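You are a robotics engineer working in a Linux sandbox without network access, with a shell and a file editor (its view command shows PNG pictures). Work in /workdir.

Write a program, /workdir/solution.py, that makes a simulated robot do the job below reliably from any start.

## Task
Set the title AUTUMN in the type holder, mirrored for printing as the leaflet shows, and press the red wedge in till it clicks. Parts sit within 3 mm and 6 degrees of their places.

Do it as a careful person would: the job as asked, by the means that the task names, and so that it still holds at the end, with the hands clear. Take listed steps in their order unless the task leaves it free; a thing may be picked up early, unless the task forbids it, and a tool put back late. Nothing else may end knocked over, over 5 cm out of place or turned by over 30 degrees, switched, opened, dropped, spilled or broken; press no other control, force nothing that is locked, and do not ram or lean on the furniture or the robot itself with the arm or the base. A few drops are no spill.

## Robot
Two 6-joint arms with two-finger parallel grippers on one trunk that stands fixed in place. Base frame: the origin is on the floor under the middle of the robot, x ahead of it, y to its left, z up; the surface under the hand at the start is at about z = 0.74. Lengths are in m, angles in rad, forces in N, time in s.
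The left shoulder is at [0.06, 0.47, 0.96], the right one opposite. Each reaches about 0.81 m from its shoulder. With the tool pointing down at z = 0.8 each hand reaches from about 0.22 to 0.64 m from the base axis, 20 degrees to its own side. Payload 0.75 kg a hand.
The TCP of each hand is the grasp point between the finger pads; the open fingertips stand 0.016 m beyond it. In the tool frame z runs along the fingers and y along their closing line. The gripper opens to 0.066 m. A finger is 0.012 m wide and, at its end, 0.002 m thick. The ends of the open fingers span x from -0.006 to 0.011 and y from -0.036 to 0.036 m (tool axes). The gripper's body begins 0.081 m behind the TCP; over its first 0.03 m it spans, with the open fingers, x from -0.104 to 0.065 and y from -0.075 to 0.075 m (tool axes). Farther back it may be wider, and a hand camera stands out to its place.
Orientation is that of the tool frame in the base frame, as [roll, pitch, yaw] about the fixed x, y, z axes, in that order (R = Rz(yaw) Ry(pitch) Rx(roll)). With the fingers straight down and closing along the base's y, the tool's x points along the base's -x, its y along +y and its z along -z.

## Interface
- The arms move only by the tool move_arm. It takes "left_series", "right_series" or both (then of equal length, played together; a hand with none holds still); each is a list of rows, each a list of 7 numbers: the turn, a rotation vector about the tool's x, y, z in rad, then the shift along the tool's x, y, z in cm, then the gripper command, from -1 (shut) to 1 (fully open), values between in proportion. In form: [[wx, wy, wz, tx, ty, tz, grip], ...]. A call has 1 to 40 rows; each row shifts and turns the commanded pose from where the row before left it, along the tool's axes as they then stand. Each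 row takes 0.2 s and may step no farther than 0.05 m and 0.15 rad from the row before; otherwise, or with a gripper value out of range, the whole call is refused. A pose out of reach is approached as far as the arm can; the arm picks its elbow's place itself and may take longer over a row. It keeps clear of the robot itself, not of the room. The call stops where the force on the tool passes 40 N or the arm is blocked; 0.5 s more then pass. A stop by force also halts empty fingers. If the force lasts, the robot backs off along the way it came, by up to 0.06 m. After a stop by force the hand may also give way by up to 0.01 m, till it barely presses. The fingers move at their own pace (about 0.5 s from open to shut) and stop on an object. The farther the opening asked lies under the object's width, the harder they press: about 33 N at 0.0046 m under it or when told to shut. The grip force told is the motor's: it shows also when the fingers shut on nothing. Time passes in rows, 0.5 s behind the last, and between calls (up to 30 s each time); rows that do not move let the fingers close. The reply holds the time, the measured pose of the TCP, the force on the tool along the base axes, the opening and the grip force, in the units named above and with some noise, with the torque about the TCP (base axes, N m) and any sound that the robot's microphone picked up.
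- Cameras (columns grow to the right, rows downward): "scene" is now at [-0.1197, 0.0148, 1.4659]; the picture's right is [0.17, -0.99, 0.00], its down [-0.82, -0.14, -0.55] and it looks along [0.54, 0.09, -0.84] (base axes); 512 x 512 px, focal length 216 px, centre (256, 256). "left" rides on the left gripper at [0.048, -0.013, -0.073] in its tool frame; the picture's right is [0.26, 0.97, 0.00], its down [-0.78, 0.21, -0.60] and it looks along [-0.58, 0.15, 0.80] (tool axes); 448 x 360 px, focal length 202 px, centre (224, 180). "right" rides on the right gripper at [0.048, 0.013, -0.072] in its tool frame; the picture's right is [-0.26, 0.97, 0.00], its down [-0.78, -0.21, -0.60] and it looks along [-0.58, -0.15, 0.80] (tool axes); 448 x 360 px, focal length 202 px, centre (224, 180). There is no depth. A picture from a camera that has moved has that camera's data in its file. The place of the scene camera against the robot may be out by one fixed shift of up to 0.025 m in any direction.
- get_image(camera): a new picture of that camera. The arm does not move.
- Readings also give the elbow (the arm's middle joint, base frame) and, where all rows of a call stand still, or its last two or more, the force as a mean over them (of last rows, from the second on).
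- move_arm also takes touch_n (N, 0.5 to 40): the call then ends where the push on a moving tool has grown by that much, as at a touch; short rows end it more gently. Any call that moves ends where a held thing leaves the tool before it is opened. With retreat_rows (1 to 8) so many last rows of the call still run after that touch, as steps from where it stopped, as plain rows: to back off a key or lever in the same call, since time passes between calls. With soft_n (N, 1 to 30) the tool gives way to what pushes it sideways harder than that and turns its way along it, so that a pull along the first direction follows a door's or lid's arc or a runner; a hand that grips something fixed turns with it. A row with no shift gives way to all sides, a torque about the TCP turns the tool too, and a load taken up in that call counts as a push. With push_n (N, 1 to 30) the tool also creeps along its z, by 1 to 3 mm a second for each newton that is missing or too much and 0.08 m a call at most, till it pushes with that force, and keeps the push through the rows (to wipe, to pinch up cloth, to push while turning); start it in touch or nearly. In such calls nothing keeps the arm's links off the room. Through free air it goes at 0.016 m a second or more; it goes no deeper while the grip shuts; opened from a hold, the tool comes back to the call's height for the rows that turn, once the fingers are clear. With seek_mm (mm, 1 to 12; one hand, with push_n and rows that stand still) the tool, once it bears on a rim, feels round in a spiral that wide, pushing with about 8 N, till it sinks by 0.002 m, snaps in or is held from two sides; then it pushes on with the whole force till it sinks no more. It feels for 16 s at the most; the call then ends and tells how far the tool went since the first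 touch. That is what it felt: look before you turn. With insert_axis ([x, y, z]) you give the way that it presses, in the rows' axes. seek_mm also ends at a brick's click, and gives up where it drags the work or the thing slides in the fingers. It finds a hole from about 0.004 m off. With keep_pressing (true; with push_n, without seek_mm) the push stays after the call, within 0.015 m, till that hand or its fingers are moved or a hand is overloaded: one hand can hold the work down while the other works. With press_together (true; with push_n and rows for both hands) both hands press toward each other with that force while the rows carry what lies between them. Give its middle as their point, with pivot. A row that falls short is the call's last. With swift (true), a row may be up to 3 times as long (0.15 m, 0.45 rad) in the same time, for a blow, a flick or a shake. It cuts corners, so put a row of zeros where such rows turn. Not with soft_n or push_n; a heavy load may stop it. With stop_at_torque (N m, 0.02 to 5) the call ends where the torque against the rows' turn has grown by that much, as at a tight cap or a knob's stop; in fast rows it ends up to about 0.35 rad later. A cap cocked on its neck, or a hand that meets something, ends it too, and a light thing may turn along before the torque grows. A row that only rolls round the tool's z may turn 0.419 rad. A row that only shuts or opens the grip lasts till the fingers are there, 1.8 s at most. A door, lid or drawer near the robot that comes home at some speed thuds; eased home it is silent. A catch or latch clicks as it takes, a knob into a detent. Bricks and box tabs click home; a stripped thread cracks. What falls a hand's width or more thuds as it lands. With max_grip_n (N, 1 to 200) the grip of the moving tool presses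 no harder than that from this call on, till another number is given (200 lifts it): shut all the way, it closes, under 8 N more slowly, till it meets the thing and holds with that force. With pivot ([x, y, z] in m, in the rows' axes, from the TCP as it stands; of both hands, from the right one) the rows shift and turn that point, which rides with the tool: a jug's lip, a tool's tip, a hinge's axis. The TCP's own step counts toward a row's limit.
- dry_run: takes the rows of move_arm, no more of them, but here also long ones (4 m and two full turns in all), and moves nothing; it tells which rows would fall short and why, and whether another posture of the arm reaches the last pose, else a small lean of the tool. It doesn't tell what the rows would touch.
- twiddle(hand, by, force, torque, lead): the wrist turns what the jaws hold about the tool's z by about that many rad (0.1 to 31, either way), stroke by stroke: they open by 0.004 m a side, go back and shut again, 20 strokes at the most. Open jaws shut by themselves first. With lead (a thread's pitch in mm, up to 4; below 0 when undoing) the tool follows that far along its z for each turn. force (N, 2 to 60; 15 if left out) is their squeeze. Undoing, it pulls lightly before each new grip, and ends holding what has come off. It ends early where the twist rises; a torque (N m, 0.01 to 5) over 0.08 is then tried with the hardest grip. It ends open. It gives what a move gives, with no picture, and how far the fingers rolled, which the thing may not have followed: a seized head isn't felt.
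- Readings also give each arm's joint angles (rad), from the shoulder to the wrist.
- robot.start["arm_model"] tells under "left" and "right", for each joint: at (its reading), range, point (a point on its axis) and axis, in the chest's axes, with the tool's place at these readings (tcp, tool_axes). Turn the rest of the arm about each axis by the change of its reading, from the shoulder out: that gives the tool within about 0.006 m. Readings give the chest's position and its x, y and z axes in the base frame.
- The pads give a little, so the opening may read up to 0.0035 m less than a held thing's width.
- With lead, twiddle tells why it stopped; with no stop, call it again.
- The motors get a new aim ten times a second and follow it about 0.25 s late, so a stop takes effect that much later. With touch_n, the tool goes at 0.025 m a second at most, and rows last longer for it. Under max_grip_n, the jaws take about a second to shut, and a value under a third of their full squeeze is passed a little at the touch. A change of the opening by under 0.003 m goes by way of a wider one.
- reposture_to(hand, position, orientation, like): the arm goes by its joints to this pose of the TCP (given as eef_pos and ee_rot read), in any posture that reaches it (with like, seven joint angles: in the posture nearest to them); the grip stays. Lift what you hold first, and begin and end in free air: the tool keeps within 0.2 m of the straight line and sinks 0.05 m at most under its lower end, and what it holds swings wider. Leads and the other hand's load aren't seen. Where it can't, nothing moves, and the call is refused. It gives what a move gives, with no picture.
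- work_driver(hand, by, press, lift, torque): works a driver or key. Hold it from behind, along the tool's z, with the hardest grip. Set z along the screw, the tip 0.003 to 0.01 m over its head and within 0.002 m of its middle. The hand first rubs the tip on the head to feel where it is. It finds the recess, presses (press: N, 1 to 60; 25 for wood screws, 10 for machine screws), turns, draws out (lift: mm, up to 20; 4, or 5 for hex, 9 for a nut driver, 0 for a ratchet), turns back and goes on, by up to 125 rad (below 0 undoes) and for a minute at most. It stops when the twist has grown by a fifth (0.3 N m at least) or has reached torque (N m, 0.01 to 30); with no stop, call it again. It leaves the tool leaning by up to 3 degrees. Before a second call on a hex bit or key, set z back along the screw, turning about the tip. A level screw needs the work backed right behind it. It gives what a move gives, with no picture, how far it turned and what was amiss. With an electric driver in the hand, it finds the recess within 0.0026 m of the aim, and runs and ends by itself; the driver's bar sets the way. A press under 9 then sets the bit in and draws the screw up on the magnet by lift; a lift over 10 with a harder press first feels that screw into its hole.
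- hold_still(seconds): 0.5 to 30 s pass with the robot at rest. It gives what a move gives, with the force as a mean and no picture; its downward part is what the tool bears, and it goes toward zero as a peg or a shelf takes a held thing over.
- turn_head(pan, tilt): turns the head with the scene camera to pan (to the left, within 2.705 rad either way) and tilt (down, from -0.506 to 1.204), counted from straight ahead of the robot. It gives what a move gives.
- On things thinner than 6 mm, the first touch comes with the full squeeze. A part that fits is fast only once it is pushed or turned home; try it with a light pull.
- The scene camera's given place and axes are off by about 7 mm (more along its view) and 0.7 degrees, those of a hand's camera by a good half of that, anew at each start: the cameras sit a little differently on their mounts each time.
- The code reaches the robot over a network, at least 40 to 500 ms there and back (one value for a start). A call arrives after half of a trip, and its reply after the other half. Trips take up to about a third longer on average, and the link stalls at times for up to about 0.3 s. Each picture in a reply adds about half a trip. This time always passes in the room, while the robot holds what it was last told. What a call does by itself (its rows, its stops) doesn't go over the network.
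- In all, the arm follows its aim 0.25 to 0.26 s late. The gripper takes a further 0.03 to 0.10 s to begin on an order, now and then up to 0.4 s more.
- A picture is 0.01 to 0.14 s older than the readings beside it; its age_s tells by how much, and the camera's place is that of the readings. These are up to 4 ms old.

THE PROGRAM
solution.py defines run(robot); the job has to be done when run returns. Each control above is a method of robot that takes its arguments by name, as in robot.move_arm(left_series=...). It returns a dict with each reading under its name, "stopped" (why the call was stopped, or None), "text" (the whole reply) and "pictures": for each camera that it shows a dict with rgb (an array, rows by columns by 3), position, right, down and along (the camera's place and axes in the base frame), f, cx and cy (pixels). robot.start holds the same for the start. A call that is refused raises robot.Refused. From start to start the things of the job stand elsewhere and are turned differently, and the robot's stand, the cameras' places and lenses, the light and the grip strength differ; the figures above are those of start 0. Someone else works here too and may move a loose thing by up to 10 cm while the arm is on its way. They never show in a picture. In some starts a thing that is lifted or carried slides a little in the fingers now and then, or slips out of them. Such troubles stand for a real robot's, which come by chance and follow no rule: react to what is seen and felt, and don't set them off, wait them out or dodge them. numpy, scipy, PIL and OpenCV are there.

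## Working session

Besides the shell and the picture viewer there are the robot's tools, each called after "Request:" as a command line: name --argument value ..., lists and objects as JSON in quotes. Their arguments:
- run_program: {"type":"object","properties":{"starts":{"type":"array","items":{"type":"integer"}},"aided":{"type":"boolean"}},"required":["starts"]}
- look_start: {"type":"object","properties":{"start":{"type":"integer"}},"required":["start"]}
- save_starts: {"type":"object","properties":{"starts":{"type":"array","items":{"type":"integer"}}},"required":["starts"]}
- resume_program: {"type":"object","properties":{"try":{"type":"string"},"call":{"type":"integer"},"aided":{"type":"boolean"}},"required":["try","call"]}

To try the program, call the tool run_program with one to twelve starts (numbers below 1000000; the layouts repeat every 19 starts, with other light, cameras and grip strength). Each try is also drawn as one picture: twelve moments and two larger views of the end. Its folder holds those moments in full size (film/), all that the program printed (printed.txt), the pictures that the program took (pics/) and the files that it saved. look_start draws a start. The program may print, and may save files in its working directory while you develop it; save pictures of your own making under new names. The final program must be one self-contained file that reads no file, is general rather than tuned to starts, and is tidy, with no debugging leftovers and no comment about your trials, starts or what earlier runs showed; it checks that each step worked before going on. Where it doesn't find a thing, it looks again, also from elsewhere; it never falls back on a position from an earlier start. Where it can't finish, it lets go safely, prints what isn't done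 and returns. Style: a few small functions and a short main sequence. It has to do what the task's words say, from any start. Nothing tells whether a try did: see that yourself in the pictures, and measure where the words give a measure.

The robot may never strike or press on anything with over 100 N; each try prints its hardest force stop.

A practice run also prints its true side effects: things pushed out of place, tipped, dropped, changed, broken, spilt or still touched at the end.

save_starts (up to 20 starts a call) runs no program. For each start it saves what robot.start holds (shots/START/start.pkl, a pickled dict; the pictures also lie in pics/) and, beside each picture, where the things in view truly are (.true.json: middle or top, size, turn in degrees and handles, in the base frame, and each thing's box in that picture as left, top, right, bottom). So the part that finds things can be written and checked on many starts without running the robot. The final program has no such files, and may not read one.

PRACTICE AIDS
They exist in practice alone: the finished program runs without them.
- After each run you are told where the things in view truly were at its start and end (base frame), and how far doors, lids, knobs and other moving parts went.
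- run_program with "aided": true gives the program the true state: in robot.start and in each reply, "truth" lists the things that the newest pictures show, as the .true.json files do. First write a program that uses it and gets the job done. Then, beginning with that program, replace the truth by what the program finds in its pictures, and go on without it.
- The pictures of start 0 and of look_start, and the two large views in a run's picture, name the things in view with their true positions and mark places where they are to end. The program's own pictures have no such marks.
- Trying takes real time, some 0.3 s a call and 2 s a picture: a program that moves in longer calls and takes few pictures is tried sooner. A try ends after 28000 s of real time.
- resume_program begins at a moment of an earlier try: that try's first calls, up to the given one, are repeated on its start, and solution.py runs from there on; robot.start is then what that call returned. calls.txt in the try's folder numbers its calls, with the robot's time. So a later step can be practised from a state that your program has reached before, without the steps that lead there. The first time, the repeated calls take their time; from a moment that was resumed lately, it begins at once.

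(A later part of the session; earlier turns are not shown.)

```bash
cd /workdir; cat src/p4*.py src/p5*.py src/p6*.py
```

```text
# ---------------------------------------------------------------- what is known

class Belief:
    """A Kalman filter over small errors; each user owns some of its columns."""

    def __init__(self):
        self.x, self.P = np.zeros(0), np.zeros((0, 0))

    def add(self, sigma):
        cols = np.arange(len(sigma)) + len(self.x)
        self.x, self.P = np.pad(self.x, (0, len(sigma))), np.pad(self.P, (0, len(sigma)))
        self.blur(cols, sigma)
        return cols

    def blur(self, cols, sigma, keep=1.0):
        """Keeps that share of these errors and adds new doubt to them."""
        self.x[cols] *= keep
        self.P[cols] *= keep
        self.P[:, cols] *= keep
        self.P[cols, cols] += np.square(sigma)

    def expect(self, predict, cols):
        """A predicted pose, its slope in the errors, and its covariance."""
        T, slope = predict(), np.zeros((6, len(self.x)))
        for col in cols:
            self.x[col] += 1e-3
            slope[:, col] = gap(T, predict()) / 1e-3
            self.x[col] -= 1e-3
        return T, slope, slope @ self.P @ slope.T

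    def absorb(self, predict, cols, fit, sigma, gate=30):
        """Takes in a fitted pose, unless it is too far from the predicted one."""
        T, slope, doubt = self.expect(predict, cols)
        surprise = fit.rows @ gap(T, fit.pose) + fit.misses
        weight = inv(fit.rows @ (doubt + np.diag(sigma ** 2)) @ fit.rows.T + np.eye(6))
        if surprise @ weight @ surprise > gate:
            return False
        link = self.P @ (fit.rows @ slope).T
        self.x += link @ weight @ surprise
        self.P -= link @ weight @ link.T
        self.P = (self.P + self.P.T) / 2
        return True


ON_TABLE = spread((100, 100, 0.1), (0.1, 0.1, 30))


class Thing:
    """The holder or a part. It rides with its parent: an arm, the holder, or nothing."""

    def __init__(self, belief, kind, T):
        self.belief, self.kind, self.own = belief, kind, belief.add(np.zeros(6))
        self.clarity, self.seen, self.presses = 0, False, 0
        self.grip, self.steady, self.taken_from = None, False, None
        self.put(T, ON_TABLE)

    @property
    def shape(self):
        return SHAPES[self.kind]

    @property
    def cols(self):
        return np.r_[self.own, self.parent.cols] if self.parent else self.own

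    def put(self, T, sigma, parent=None):
        self.base, self.parent = T, parent
        self.belief.blur(self.own, sigma, keep=0)

    def local(self):
        error = self.belief.x[self.own]
        T = pose(turn=error[3:]) @ self.base
        T[:3, 3] = self.base[:3, 3] + error[:3]
        return T

    def pose(self):
        return self.parent.pose() @ self.local() if self.parent else self.local()

    def solids(self):
        """The corners of each of its boxes, the letter included."""
        letter = (TYPE_HIGH - BODY) * MM * bool(self.shape.glyph)
        return [apply(self.pose(), grid(x, y, z + (0, letter))) for x, y, z in self.shape.solids]

    def is_stray(self):
        """Whether it lies otherwise than upright on the table."""
        return self.pose()[2, 2] < 0.98 or self.pose()[2, 3] > TABLE + 0.005


# ---------------------------------------------------------------- an arm

class Setback(Exception):
    """A step didn't work: look again and begin it anew."""


WOBBLE = spread(0.7, 0.3)
ARM_ERRORS = np.r_[np.array([0.8, 0.6, 0.7, 2.8, 2.3, 2.3]) * DEG, spread(4, 0.1), spread(1.3, 0.3), WOBBLE]    # joints, base, tool
BACKLASH = np.array([4, 24, 7, 3, 3, 3]) / 1000
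JOINT_RANGE = np.array([(-1.2, 2.4), (-1.5, 1.19), (0.35, 2.9), (-2.95, 2.95), (0.3, 2.1), (-2.95, 2.95)])


def camera_mount(side):
    s = SIGN[side]
    T = pose((0.0483, 0.013 * s, -0.0724))
    T[:3, :3] = Rotation.from_matrix([[-0.2558 * s, -0.776, -0.5767], [0.9667, -0.2053 * s, -0.1526 * s], [0, -0.5965, 0.8026]]).as_matrix()
    return T


class Arm:
    """q holds the motors' angles and aim their command. A joint sticks while aim - q lies within its backlash round sag."""

    def __init__(self, robot, side, belief, sounds):
        self.robot, self.side, self.belief, self.sounds = robot, side, belief, sounds
        self.cols = belief.add(ARM_ERRORS)
        self.mount_cols = belief.add(spread((2.5, 2.5, 7), 0.4))
        self.nominal_mount, self.q, self.grip, self.parked, self.tried = camera_mount(side), None, 1.0, False, []
        self.read(robot.start)
        self.begin_anew()

    def begin_anew(self):
        """Takes the command to be where the arm stands, as it is at the start and after a stop."""
        self.aim, self.sag = self.q.copy(), np.zeros(6)

    def read(self, reply):
        """Takes the motors' angles, the opening, the force and the sounds from a reply."""
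        T = pose(reply[self.side + "_eef_pos"], Rotation.from_euler("xyz", reply[self.side + "_ee_rot"]).as_rotvec())
        self.stand(inverse(self.side, T))
        self.opening, self.force = reply[self.side + "_grip_width"], np.array(reply[self.side + "_wrist_force"])
        self.sounds += [line for line in reply.get("text", "").split("\n") if "heard" in line]

    def stand(self, q):
        """Takes on new angles. The farther they are from the old, the less the passing errors stay the same."""
        if self.q is not None:
            keep = np.exp(-norm(q - self.q) / 0.7)
            self.belief.blur(self.cols[-6:], WOBBLE * np.sqrt(1 - keep ** 2) + spread(0.05, 0.02), keep)
        self.q = q

    def pose(self, q=None):
        """Where the tool truly is at these motor angles."""
        e = self.belief.x[self.cols]
        tool = forward(self.side, (self.q if q is None else q) + e[:6])
        return pose(e[6:9], e[9:12]) @ tool @ pose(e[12:15] + e[18:21], e[15:18] + e[21:24])

    def angles(self, T):
        """The motor angles that truly bring the tool to a pose."""
        e = self.belief.x[self.cols]
        return inverse(self.side, inv(pose(e[6:9], e[9:12])) @ T @ inv(pose(e[12:15] + e[18:21], e[15:18] + e[21:24]))) - e[:6]

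    def reserve(self, T):
        """How far the joints stay from their limits at a pose; below zero it is out of reach."""
        q = self.angles(T)
        return min((q - JOINT_RANGE[:, 0]).min(), (JOINT_RANGE[:, 1] - q).min())

    def mount(self):
        e = self.belief.x[self.mount_cols]
        return self.nominal_mount @ pose(e[:3], e[3:])

    def camera(self, q=None):
        return self.pose(q) @ self.mount()

    def send(self, aims, pace=0.03):
        """Leads the command through these joint angles, at most `pace` metres a row, and eases into the last."""
        rows, T = [], forward(self.side, self.aim)
        for aim in aims:
            if aim is not aims[-1] and np.abs(aim - self.aim).max() < 0.004:
                continue
            count = max(norm(gap(T, forward(self.side, aim))[:3]) / pace, np.abs(aim - self.aim).sum() / 0.14)
            shares = np.linspace(0, 1, int(count) + 2)[1:]
            if aim is aims[-1] and count > 0.3:
                shares = np.r_[shares[:-1], 1 - shares[0] * np.array([0.4, 0.1, 0])]
            for share in shares:
                change = gap(T, forward(self.side, self.aim + share * (aim - self.aim)))
                rows.append([*change[3:].tolist(), *(100 * change[:3]).tolist(), self.grip])
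                T = T @ pose(change[:3], change[3:])
            self.aim = aim
        rows = rows or [[0] * 6 + [self.grip]]
        for first in range(0, len(rows), 40):
            try:
                reply = self.robot.move_arm(**{self.side + "_series": rows[first:first + 40]})
            except self.robot.Refused as refusal:
                raise Setback(f"a move was refused: {refusal}")
            self.read(reply)
            if reply["stopped"]:
                self.begin_anew()
                raise Setback(f"the {self.side} arm was stopped: {reply['stopped']}")

    def take_up(self, aim, q, change):
        """How far the command must go before the joints begin on a change."""
        way = np.sign(change) * (np.abs(change) > 1e-4)
        return way * np.maximum(BACKLASH / 2 - way * (aim - q - self.sag), 0)

    def follow(self, path, pace=0.03):
        """Moves through these motor angles, taking up each joint's backlash as it turns round."""
        aims, stretch = [self.aim], np.zeros(6)
        for start, end in zip([self.q] + path, path):
            aims.append(aims[-1] + self.take_up(aims[-1], start, end - start))
            aims.append(aims[-1] + end - start)
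            stretch = np.where(stretch * (end - start) < 0, 0, stretch) + end - start
        self.send(aims, pace)
        slid = np.sign(stretch) * (stretch + self.q - path[-1]) > 0.006
        self.sag = np.where(slid, self.aim - self.q - np.sign(stretch) * BACKLASH / 2, self.sag)

    def settle(self, target, point, tolerance, tries=6, force=12):
        """Creeps up on a pose of a point that rides with the tool, by the joints that promise most, unless it presses down too hard."""
        for _ in range(tries):
            T = self.pose() @ point
            miss = gap(T, target) / tolerance
            if np.abs(miss).max() < 1 or self.force[2] > force and target[2, 3] < T[2, 3]:
                return
            slope = np.array([gap(T, self.pose(self.q + step) @ point) / tolerance for step in np.eye(6) * 1e-3]).T / 1e-3
            choices = []
            for joints in list(itertools.product((0, 1), repeat=6))[1:]:
                change = np.linalg.lstsq(slope * joints, miss, rcond=None)[0] * joints
                doubt = 0.08 * np.abs(self.take_up(self.aim, self.q, change)) + 0.03 * np.abs(change) + 0.001
                choices.append((np.square(slope @ change - miss).sum() + np.square(slope * joints * doubt).sum() / 2, change))
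            self.follow([self.q + min(choices, key=lambda choice: choice[0])[1]], pace=0.008)

    def relax(self, sag):
        """Stops pressing: brings the command back to where it lay with the hand in free air."""
        self.sag = sag
        self.send([self.q + sag], pace=0.008)

    def set_opening(self, opening):
        self.grip = float(np.clip(opening / 0.033 - 1, -1, 1))
        self.send([])


# ---------------------------------------------------------------- the things on the table

FINGER_HULL = [*FINGER_BACK, *FINGER_FRONT, (-3, 0, 16), (7, 0, 16), (-31, 8, -65), (16, 18, -26), (6, 70, -34), (-31, 70, -65)]
GOOD_MATCH, CLEAR = 0.6, 1400
PAD, IN_HAND = np.array([0.002, 0, 0.011]), spread((1.5, 0.45, 1.5), (1, 5, 1))


def clarity(view, T):
    """Pixels per metre on a level face at this pose, up to what is enough for reading it."""
    return min(view.focal * np.sqrt(abs(T[:3, 2] @ T[:3, 3]) / max(T[2, 3], 0.03) ** 3), CLEAR)


def on_table(T):
    return pose((T[0, 3], T[1, 3], TABLE)) @ yaw(np.arctan2(T[1, 0], T[0, 0]))


def hold(arm, part, T):
    """Takes a part as held at this pose in the tool's frame, but squared up between the pads."""
    axis = T[:3, np.abs(T[1, :3]).argmax()]
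    middle = apply(T, (0, 0, 0.015))
    part.put(pose(middle * (1, 0, 1), np.cross(axis * np.sign(axis[1]), (0, 1, 0))) @ pose(-middle) @ T, IN_HAND, arm)


class World:
    def __init__(self, robot):
        self.belief, self.table, self.sounds = Belief(), Table(), []
        self.arms = [Arm(robot, side, self.belief, self.sounds) for side in SIGN]
        self.robot, self.active, self.holder, self.parts = robot, None, None, []
        self.row_checked, self.setbacks, self.last_place, self.wedge_upright = True, 0, None, True

    def things(self):
        return self.parts + [self.holder] * (self.holder is not None)

    def held(self, arm=None):
        return [part for part in self.parts if part.parent in ([arm] if arm else self.arms)]

    def lying(self):
        return [thing for thing in self.things() if thing.parent not in self.arms]

    def loose(self, kind=None):
        return [part for part in self.parts if not part.parent and kind in (None, part.kind)]

    def row(self):
        """The parts that are set in the holder, from the brass stop on."""
        return sorted((part for part in self.parts if part.parent is self.holder is not None), key=lambda part: -part.local()[0, 3])

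    def holder_shows(self):
        return any(thing.seen for thing in self.row() + [self.holder])

    def heights(self, but=None):
        """The map of heights without one part. To get at a stray one, the fingers may brush the holder."""
        heights = self.table.heights([thing for thing in self.lying() if thing is not but])
        return np.maximum(heights - 0.004, 0) if but and but.is_stray() else heights

    def forget(self):
        """Drops what was learnt of the arms and the table, in case it was wrong. The row and what is held stay known."""
        self.table, self.parts = Table(), [part for part in self.parts if part.parent]
        for arm in self.arms:
            self.belief.blur(arm.cols, ARM_ERRORS, keep=0)
        if self.holder:
            self.holder.put(self.holder.pose(), ON_TABLE)
        for thing in self.things():
            thing.seen = False

    def lose(self, part):
        """Forgets a part that may now lie any way up, but for where to look for it."""
        self.parts.remove(part)
        self.last_place = part.pose()[:3, 3]
        self.wedge_upright &= part.kind != "wedge"

    def anchor(self):
        """Counts all places from the holder's, so that the table's maps stay true while the arms' errors are learnt."""
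        change = np.eye(len(self.belief.x))
        for axis in (0, 1):
            places = [thing.own[axis] for thing in self.things() if not thing.parent] + [arm.cols[6 + axis] for arm in self.arms]
            change[places, self.holder.own[axis]] -= 1
        self.belief.P = change @ self.belief.P @ change.T

    def latched(self):
        """Whether the wedge was heard to click in, and hasn't been heard to come loose since."""
        heard = " ".join(self.sounds)
        return heard.rfind("snap") > heard.rfind("pop")

    def photo(self, arm):
        return View(self.robot.get_image(camera=arm.side)["pictures"][arm.side])

    def mask_fingers(self, view, arm):
        self.measure_fingers(view, arm)
        for s in (-1, 1):
            view.cover(apply(inv(arm.mount()), finger_points(FINGER_HULL, arm.opening, s) * MM), 3)

    def level(self, view, arm):
        """Learns how a camera truly stands over the table from the near blocks, which are hard to mistake."""
        for part in self.loose():
            self.follow(view, arm, part)
        self.find_parts(view, arm, list(GLYPHS), 0.45)

    def study(self, view, arm):
        """Brings all things and the table's map up to date with a picture. Parts come first: they are harder to mistake."""
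        for part in self.held(arm):
            if not self.follow(view, arm, part):
                self.find_in_hand(view, arm, part)
        missed = [part for part in self.lying() if part is not self.holder and not self.follow(view, arm, part)]
        if self.holder and self.follow(view, arm, self.holder) or self.find_holder(view, arm):
            for part in missed:
                self.follow(view, arm, part)
        self.find_parts(view, arm, list(GLYPHS))
        if self.wedge_upright:    # one picture doesn't tell which way up it is
            self.find_parts(view, arm, ["wedge"])
        self.parts = [part for part in self.parts if part.parent or part.seen or not self.is_gone(view, arm, part)]
        known = view.free - self.unexplained(view, arm, [thing for thing in self.lying() if thing.seen])
        self.table.add(view, arm.camera(), self.lying(), known)

    def look(self, arm):
        view = self.photo(arm)
        self.mask_fingers(view, arm)
        self.study(view, arm)
        return view

    def observation(self, arm, thing):
        """How a thing's pose in the arm's camera follows from the errors, and from which."""
        return lambda: inv(arm.camera()) @ thing.pose(), np.unique(np.r_[arm.cols, arm.mount_cols, thing.cols])

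    def blockers(self, arm, but=None, held=False):
        return [(thing.shape, inv(arm.camera()) @ thing.pose()) for thing in (self.held(arm) if held else self.things()) if thing is not but]

    def absorb(self, arm, thing, fit):
        far = norm(fit.pose[:3, 3])
        return self.belief.absorb(*self.observation(arm, thing), fit, spread(0.1 + 2 * far, 0.15 if thing is self.holder else 0.7))

    def measure_fingers(self, view, arm):
        """Finds how the camera sits against the empty fingers."""
        observation = lambda: inv(arm.mount()), arm.mount_cols
        guess, _, doubt = self.belief.expect(*observation)
        unsure = np.sqrt(np.trace(doubt[:3, :3]))
        if unsure > 0.3 * MM and not self.held(arm):
            shifts = grid((0, -4, 4), (0, -4, 4), (0, -8, 8))[:27 if unsure > 3 * MM else 1] * MM
            shape, doubt = fingers_shape(arm.opening), doubt + np.diag(spread(0.3, 0.1) ** 2)
            fit = max((fit_edges(view, shape, pose(shift) @ guess, doubt, [], (14, 10, 6, 3, 2, 2)) for shift in shifts), key=lambda fit: fit.matched)
            if fit.matched > GOOD_MATCH:
                self.belief.absorb(*observation, fit, spread(0.25, 0.1))

    def expected(self, arm, thing):
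        """A thing's pose in the arm's camera with its covariance, and whether that is sure enough to look for it there."""
        guess, _, doubt = self.belief.expect(*self.observation(arm, thing))
        return guess, doubt, np.trace(doubt[:3, :3]) < (10 * MM) ** 2

    def follow(self, view, arm, thing):
        """Measures a known thing near where it is expected."""
        thing.seen = False
        if view.sample(np.ones_like(view.free), view.project(apply(inv(arm.camera()) @ thing.pose(), thing.shape.corners))).any():
            guess, doubt, sure = self.expected(arm, thing)
            if sure:
                fit = best_fit(view, thing.shape, guess, doubt, self.blockers(arm, thing), thing.parent is not arm)
                thing.seen = fit.matched > GOOD_MATCH and fit.count > (12 if thing.parent else 20) and self.absorb(arm, thing, fit)
        return thing.seen

    def find_in_hand(self, view, arm, part):
        """Looks for a held part that has slid or turned between the pads."""
        starts = [pose(PAD + (x * MM, 0, z * MM), (0, turn * DEG, 0)) @ pose(-PAD) @ part.local()
                  for x, z, turn in grid((-5, 0, 5), (-4, 0, 4, 8), range(-45, 46, 15))]
        doubt = np.diag(spread(3, (1, 8, 1)) ** 2)
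        fit = max((fit_edges(view, part.shape, inv(arm.mount()) @ T, doubt, [], (5, 4, 3, 2, 2), False) for T in starts), key=lambda fit: fit.matched)
        if fit.matched > GOOD_MATCH and fit.count > 10:
            hold(arm, part, arm.mount() @ fit.pose)
            part.seen = self.absorb(arm, part, fit)

    def on_level(self, view, arm, pixel, height):
        """The point at that height over the table that a pixel shows; None if that is no place for work."""
        camera = arm.camera()
        ray = camera[:3, :3] @ np.r_[(pixel - view.centre) / view.focal, 1]
        point = camera[:3, 3] + ray * (TABLE + height - camera[2, 3]) / ray[2]
        within = 0.15 < point[0] < 0.7 and abs(point[1]) < 0.5 and at(self.table.leaflet, point) == 0
        return point if within and ray[2] < -0.5 * norm(ray) else None

    def holder_guesses(self, view, arm):
        """Poses of the holder that suit a red and a brass patch at its length from each other, or else one such patch."""
        ends = [[point for middle, _ in blobs(mask * view.free) if (point := self.on_level(view, arm, middle, 0.021)) is not None]
                for mask in (view.redness > 0.35, (view.redness < -0.07) & (view.warmth > 0.4))]
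        length = (STOP + END) * MM
        for red, brass in itertools.product(*ends):
            if abs(norm(brass - red) - length) < 0.025:
                yield pose((red + brass) / 2 - (0, 0, 0.021)) @ yaw(np.arctan2(*(brass - red)[1::-1]))
        for x, points in zip((-length / 2, length / 2), ends if self.holder else ()):
            for shift in (point - apply(self.holder.pose(), (x, 0, 0.021)) for point in points):
                if norm(shift) < 0.04:
                    yield pose(shift) @ self.holder.pose()

    def find_holder(self, view, arm):
        for guess in self.holder_guesses(view, arm):
            inside = [(part.shape, inv(arm.camera()) @ guess @ part.local()) for part in self.row()]
            fit = best_fit(view, SHAPES["holder"], inv(arm.camera()) @ guess, np.diag(spread((4, 4, 1.5), (0.6, 0.6, 2)) ** 2), inside + self.blockers(arm, held=True))
            if fit.matched > 0.7 and fit.count > 60:
                known, self.holder = self.holder, self.holder or Thing(self.belief, "holder", guess)
                self.holder.seen = known and self.absorb(arm, known, fit) or self.place(arm, self.holder, fit)
                return self.holder.seen
        return False

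    def place(self, arm, thing, fit):
        """Takes a thing as lying on the table where a fit shows it."""
        thing.put(on_table(arm.camera() @ fit.pose), ON_TABLE)
        return self.absorb(arm, thing, fit)

    def unexplained(self, view, arm, things, points=()):
        """The free pixels that none of these things, and none of these sets of points, covers."""
        free, view.free = view.free, view.free.copy()
        for thing in things:
            view.cover(apply(inv(arm.camera()) @ thing.pose(), thing.shape.corners), 2 if thing.seen or self.expected(arm, thing)[2] else 25)
        for corners in points:
            view.cover(apply(inv(arm.camera()), corners), 2)
        usable, view.free = view.free, free
        return usable

    def patches(self, view, arm, kind, usable):
        """The patches of a part's colour and about its size: their middles in the picture and over the table."""
        for middle, area in blobs((evidence(tint_of(view, kind)) > 0) * usable):
            point = self.on_level(view, arm, middle, 0.014)
            if point is not None:
                depth = apply(inv(arm.camera()), point)
                if 200 < area * depth[2] ** 3 / norm(depth) / (MM * view.focal) ** 2 < 2400:
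                    yield middle, point

    def find_parts(self, view, arm, kinds, farthest=0.7):
        """Reads the patches of these parts' colour that no known thing accounts for."""
        known = [thing for thing in self.things() if thing.parent or thing is self.holder
                 or thing.seen and thing.clarity > 0.75 * clarity(view, inv(arm.camera()) @ thing.pose())]
        usable = self.unexplained(view, arm, known)
        for _, point in self.patches(view, arm, kinds[0], usable):
            if point[0] < farthest:
                self.read_part(view, arm, kinds, np.r_[point[:2], TABLE], usable)

    def sight(self, view, arm):
        return view, arm.camera(), self.blockers(arm)

    def stray_guesses(self, view, arm, kind, place):
        """Poses in which a part that has fallen near a place would suit a patch that nothing accounts for, the best first."""
        heights, guesses = Table().heights(self.lying()), []
        for middle, point in self.patches(view, arm, kind, self.unexplained(view, arm, self.parts, self.holder.solids()[-2:])):
            point = self.on_level(view, arm, middle, 0.012 + min(at(heights, point), 0.023))
            if point is not None and norm(point[:2] - place[:2]) < 0.1:
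                guesses += any_way(SHAPES[kind], point)
        return [T for score, T in best_in_all([self.sight(view, arm)], SHAPES[kind], guesses, 4) if score > 4]

    def read_part(self, view, arm, kinds, point, usable):
        """Finds which part lies at a point, and how. A reading from a clearer view isn't overruled."""
        to_camera = inv(arm.camera())
        clear = clarity(view, to_camera @ pose(point))
        old = next((part for part in self.loose() if part.kind in kinds and norm(part.pose()[:2, 3] - point[:2]) < 0.024), None)
        if old and clear < 0.8 * old.clarity:
            kinds = [old.kind]
        guesses = [(kind, to_camera @ pose(point) @ yaw(angle * DEG)) for kind in kinds for angle in range(0, 360, 12)]
        blockers = [(thing.shape, to_camera @ thing.pose()) for thing in self.things() if thing.seen and thing is not old]
        kind, fit = read_off(view, guesses, usable, blockers)
        if fit.matched < 0.7 or view.sample(view.free, view.project(apply(fit.pose, SHAPES[kind].corners))).mean() < 0.8:
            return
        for part in self.loose(kind):
            if kind == "wedge" and abs(gap(to_camera @ part.pose(), fit.pose)[5]) > np.pi / 2:
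                part.base = part.base @ yaw(np.pi)
            if (part is old or not part.seen) and self.absorb(arm, part, fit):
                part.seen, part.clarity = True, max(clear, part.clarity)
                return
        part = old or Thing(self.belief, kind, np.eye(4))
        part.kind, part.clarity, part.seen = kind, clear, self.place(arm, part, fit)
        if part.seen and not old:
            self.parts.append(part)

    def is_gone(self, view, arm, part):
        """Whether the place of a part is in plain view and shows nothing of its colour."""
        points = apply(inv(arm.camera()) @ part.pose(), (part.shape.corners * 3 + part.shape.corners.mean(0)) / 4)
        pixels = view.project(points)
        in_view = (view.sample(view.free, pixels) > 0) & ~hidden(points, self.blockers(arm, part))
        tinted = view.sample(evidence(tint_of(view, part.kind)), pixels) > 0
        return in_view.all() and points[:, 2].max() < 0.3 and tinted.mean() < 0.2 and self.expected(arm, part)[2]
```

```bash
cd /workdir; cat src/p7*.py src/p8*.py
```

```text
# ---------------------------------------------------------------- free space

MAP_CORNER, MAP_SIZE = np.array([0.0, -0.7]), (1400, 800)    # cells of 1 mm; rows run along y
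CLUTTER_HEIGHT, LEAFLET_SLOPE = 0.075, np.tan(26 * DEG)
ROBOT_FRONT, ROBOT_HEIGHT = 0.2, 0.095                       # the plate that the robot stands on


def cells(points):
    """Column and row on the table's map."""
    return np.clip(np.round((points[..., :2] - MAP_CORNER) / MM).astype(np.int32), 0, np.array(MAP_SIZE[::-1]) - 1)


def at(table_map, points):
    column, row = cells(np.asarray(points)).T
    return table_map[row, column]


def onto_table(view, camera, image):
    """An image laid onto the table's map; zero where the camera doesn't see the table."""
    to_camera = inv(camera) @ np.array([[MM, 0, MAP_CORNER[0]], [0, MM, MAP_CORNER[1]], [0, 0, TABLE], [0, 0, 1]])
    lens = np.array([[view.focal, 0, view.centre[0]], [0, view.focal, view.centre[1]], [0, 0, 1]])
    laid = cv2.warpPerspective(image.astype(np.float32), lens @ to_camera[:3], MAP_SIZE[::-1], flags=cv2.WARP_INVERSE_MAP | cv2.INTER_LINEAR)
    depth = to_camera[2, 0] * np.arange(MAP_SIZE[1]) + to_camera[2, 1] * np.arange(MAP_SIZE[0])[:, None] + to_camera[2, 2]
    return laid * ((depth > 0.03) & (depth < 0.5))


class Table:
    """Maps of the table: where it was seen bare, where there is room for a part, and how high the leaflet stands."""

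    def __init__(self):
        self.bare, self.roomy = np.zeros((2, *MAP_SIZE), np.uint8)
        self.leaflet = np.zeros(MAP_SIZE, np.float32)

    def find_leaflet(self, shots, holder):
        """Finds the line behind the holder that best parts the grey table from the cream paper."""
        column, row = cells(holder)
        cream = np.full(MAP_SIZE, 0.05)
        for view, camera in shots:
            bare, warmth = onto_table(view, camera, view.bare) > 0.9, onto_table(view, camera, view.warmth)
            grey = warmth[:, :column + 30][bare[:, :column + 30]]
            if len(grey) > 1000:
                cream += bare * np.clip((warmth - np.median(grey)) / 0.022 - 1, -1, 1)
        behind = cream[:, column + 260::-1].cumsum(1)[:, ::-1]
        lines, rows = grid(column + np.arange(30, 230), np.arange(-0.1, 0.105, 0.01)), np.arange(-130, 131, 2)
        foot, slant = lines[behind[row + rows, np.round(lines[:, :1] + lines[:, 1:] * rows).astype(int)].sum(1).argmax()]
        beyond = np.arange(MAP_SIZE[1]) - foot - slant * (np.arange(MAP_SIZE[0])[:, None] - row)
        self.leaflet = np.maximum(beyond * MM / LEAFLET_SLOPE, 0).astype(np.float32)

    def add(self, view, camera, things, known):
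        """Enters what a picture shows. Known things, and the pixels that they cover, count as bare table."""
        laid = (onto_table(view, camera, view.bare) > 0.5).astype(np.uint8)
        for thing in things:
            draw_hull(laid, apply(thing.pose(), thing.shape.corners), 1, 8)
        self.bare |= laid | (onto_table(view, camera, known) > 0.5)
        self.roomy |= (cv2.distanceTransform(laid, cv2.DIST_L2, 3) > 24) & (self.leaflet == 0)

    def clutter(self):
        """Where something unknown stands, or may stand: the table goes on to the right, out of sight."""
        extent = np.zeros_like(self.bare)
        if self.roomy.any():
            seen = cv2.findNonZero(self.roomy[::4, ::4].copy()) * 4
            cv2.fillConvexPoly(extent, cv2.convexHull(np.vstack([seen, seen * np.int32([1, 0])])), 1)
        return cv2.morphologyEx(extent & ~self.bare, cv2.MORPH_OPEN, np.ones((13, 13)))

    def heights(self, things):
        """A map of how high things stand over the table."""
        heights = np.zeros(MAP_SIZE, np.float32)
        heights[:, :round(ROBOT_FRONT / MM)] = ROBOT_HEIGHT
        for corners in sorted((corners for thing in things for corners in thing.solids()), key=lambda corners: corners[:, 2].max()):
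            draw_hull(heights, corners, corners[:, 2].max() - TABLE, 2)
        return np.maximum(np.maximum(heights, self.leaflet), cv2.dilate(self.clutter(), np.ones((17, 17))) * np.float32(CLUTTER_HEIGHT))


def draw_hull(table_map, points, value, margin):
    hull = cv2.convexHull(cells(points))
    cv2.fillConvexPoly(table_map, hull, value)
    cv2.polylines(table_map, [hull], True, value, 2 * margin)


FINGER_SECTIONS = [(16, -3.5, 7.5, 3), (8, -6, 9, 6.5), (0, -9, 11, 10), (-12, -13, 13, 15), (-30, -19, 17, 25), (-55, -28, 24, 40)]
FINGER = np.vstack([grid(np.linspace(back, front, 4), (0, thick), [z]) for z, back, front, thick in FINGER_SECTIONS])
HAND_BODY = MM * np.vstack([grid((-30, 0, 30), np.linspace(-75, 75, 9), (-81, -111)),      # the fingers' rail
                            grid((45, 68), (-30, 0, 30), (-70, -111)),                     # the camera
                            grid([-104], (-24, 0, 24), (-92, -115)), grid([-65], (-24, 0, 24), [-81]),
                            grid((-40, 40), (-45, 45), (-150, -200, -240))])               # the wrist


def hand_points(opening, tips=True):
    """Points on the hand's outside, in the tool's frame."""
    finger = FINGER if tips else FINGER[FINGER[:, 2] < -20]
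    return np.vstack([HAND_BODY] + [finger_points(finger, opening, s) * MM for s in (-1, 1)])


def clearance(heights, T, points):
    """How high these points of the tool stay over whatever is under them."""
    points = apply(T, points)
    return (points[:, 2] - TABLE - at(heights, points)).min()


# ---------------------------------------------------------------- getting about and looking

def pointing(position, turn, lean):
    """The tool pointing down, turned about the vertical; a positive lean swings its tip toward the camera's side."""
    return pose(position) @ yaw(turn) @ pitch(np.pi + lean)


HOVER = 0.032
STEEP, SLANT = (0, -0.064, 0.147), (0, -0.015, 0.165)    # where a camera has the point that it looks at
PARKING = {side: pointing((0.27, -0.36 * s, TABLE + 0.22), 0, 0) for side, s in SIGN.items()}


def travel(world, arm, target, opening=None):
    """Takes a hand to a pose by the lowest way that is clear, with the other hand parked."""
    for other in world.arms:
        if other is not arm and not other.parked and target is not PARKING[arm.side]:
            park(world, other)
    world.active, arm.parked = arm, False
    heights, points = world.heights(), hand_points(max(arm.opening, opening or 0))
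    for thing in world.held(arm):
        points = np.vstack([points, apply(thing.local(), thing.shape.corners)])
    ways = []
    for rise in (0, 0.015, 0.03, 0.05, 0.08, 0.12, 0.17):
        over, back = up(min(rise, 0.03)), pose((-0.3 * max(rise - 0.03, 0), 0, rise))
        way = [arm.angles(T) for T in (over @ arm.pose(), back @ arm.pose(), back @ target, over @ target, target)]
        room = min(clearance(heights, arm.pose(q), points) for q in np.linspace(*way[1:3], int(norm(way[2] - way[1]) / 0.03) + 2))
        if rise == 0 or min(arm.reserve(back @ arm.pose()), arm.reserve(back @ target)) > -0.02:
            ways.append((min(room, 0.012) - rise / 100, way))
        if room > 0.012:
            break
    if opening and not world.held(arm):
        arm.grip = min(opening / 0.033 - 1, 1.0)
    arm.follow(max(ways, key=lambda entry: entry[0])[1])
    if norm(gap(arm.pose(), target)[:3]) > 0.018:
        arm.follow([arm.angles(target)])


def lift(arm, height=HOVER):
    arm.follow([arm.angles(up(height) @ arm.pose())], pace=0.015)


def park(world, arm):
    travel(world, arm, PARKING[arm.side])
    arm.parked = True


def look_at(world, point, vary=0, side=None):
    """Takes a picture of a point from above, from the handiest place (vary > 0 gives others), or aslant from a given side."""
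    heights, choices = world.heights(), []
    turns, leans, aim = (range(0, 360, 30), (0, 15, 30), STEEP) if side is None else ((side - 25, side, side + 25), (0, -10), SLANT)
    for arm, turn, lean in itertools.product(world.arms, turns, leans):
        T = pointing((0, 0, 0), turn * DEG, lean * DEG)
        T[:3, 3] = np.r_[point[:2], TABLE] - apply(T @ arm.mount(), aim)
        overhang = apply(T, (0, 0, -HAND))[0] - point[0]
        if arm.reserve(T) > 0.05 and clearance(heights, T, hand_points(0.066)) > 0.025 and (overhang < 0 or side is not None):
            choices.append((norm(arm.angles(T) - arm.q) + 2 * (arm is not world.active), arm, T))
    if choices:
        _, arm, T = sorted(choices, key=lambda choice: choice[0])[4 * vary % len(choices)]
        travel(world, arm, T, 0.066)
        return world.look(arm)


Shot = namedtuple("Shot", "view arm q opening")


def overview(world, arm, vary):
    """Takes pictures of one half of the table from well above it; vary (-1 to 1) shifts the places."""
    shots, s = [], SIGN[arm.side]
    for x, turn, lean, opening in ((0.3, -10, 3, 0.066), (0.37, 10, -8, 0.05), (0.41, -5, -22, 0.066)):
        place = (x - 0.015 * abs(vary), -s * (0.13 - 0.03 * vary), TABLE + 0.19 + 0.03 * abs(vary))
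        travel(world, arm, pointing(place, s * (turn + 10 * vary) * DEG, lean * DEG), opening)
        shots.append(Shot(world.photo(arm), arm, arm.q, arm.opening))
    # The fingers are the one thing that is dark in the same place in both wide-open pictures.
    both = copy.copy(shots[0].view)
    both.rgb = np.maximum(shots[0].view.rgb, shots[-1].view.rgb)
    world.measure_fingers(both, arm)
    return shots


def replay(world, shots):
    """Gives each shot's view and arm, with the arm taken as standing where it then stood."""
    for view, arm, q, opening in shots + [Shot(None, arm, arm.q, arm.opening) for arm in world.arms]:
        arm.stand(q)
        arm.opening = opening
        if view:
            yield view, arm


def survey(world):
    """Finds afresh the holder, the leaflet behind it, the parts, and whatever else stands on the table."""
    vary = (0, 1, -1)[world.setbacks % 3]
    shots = [shot for arm in sorted(world.arms, key=lambda arm: arm is not world.active) for shot in overview(world, arm, vary)]
    world.forget()
    for view, arm in replay(world, shots):
        world.mask_fingers(view, arm)
        world.level(view, arm)
    if not any([world.find_holder(view, arm) for view, arm in replay(world, shots)]):
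        raise Setback("the holder isn't to be seen")
    world.anchor()
    world.table.find_leaflet([(view, arm.camera()) for view, arm in replay(world, shots)], world.holder.pose()[:3, 3])
    for view, arm in replay(world, shots):
        world.study(view, arm)


def find_stray(world, view, kind, place):
    """If a picture shows a part that has fallen over or lies on the holder, looks at it from all sides to learn how it lies."""
    shape, sights, guesses = SHAPES[kind], [world.sight(view, world.active)], world.stray_guesses(view, world.active, kind, place)
    if not guesses:
        return
    place = apply(guesses[0], shape.corners.mean(0))
    for side in (0, 90, 180, 270):
        if view := look_at(world, place, side=side):
            sights.append(world.sight(view, world.active))
            guesses += world.stray_guesses(view, world.active, kind, place)
    score, T, doubt = which_way_up(sights, shape, guesses)
    if score > 6 and all(norm(other.pose()[:2, 3] - place[:2]) > 0.02 for other in world.loose()):
        part = Thing(world.belief, kind, T)
        part.put(T, doubt)
        part.clarity = CLEAR
        world.parts.append(part)
        look_at(world, place)


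def search(world, kind):
    """Looks closely where a part was last, and at whatever is unread or was read from afar, till one more such part is found."""
    places = [] if world.last_place is None else [world.last_place, world.holder.pose()[:3, 3]]
    places += [MAP_CORNER + middle * MM for middle, area in blobs(world.table.clutter()) if area < 2500]
    places += [part.pose()[:2, 3] for part in sorted(world.loose(), key=lambda part: part.clarity) if part.clarity < 1000]
    known = len(world.loose(kind))
    for place in places:
        view = look_at(world, place, world.setbacks)
        if view and len(world.loose(kind)) <= known:
            find_stray(world, view, kind, place)
        if len(world.loose(kind)) > known:
            return
    raise Setback(f"the {kind} isn't to be seen")
```

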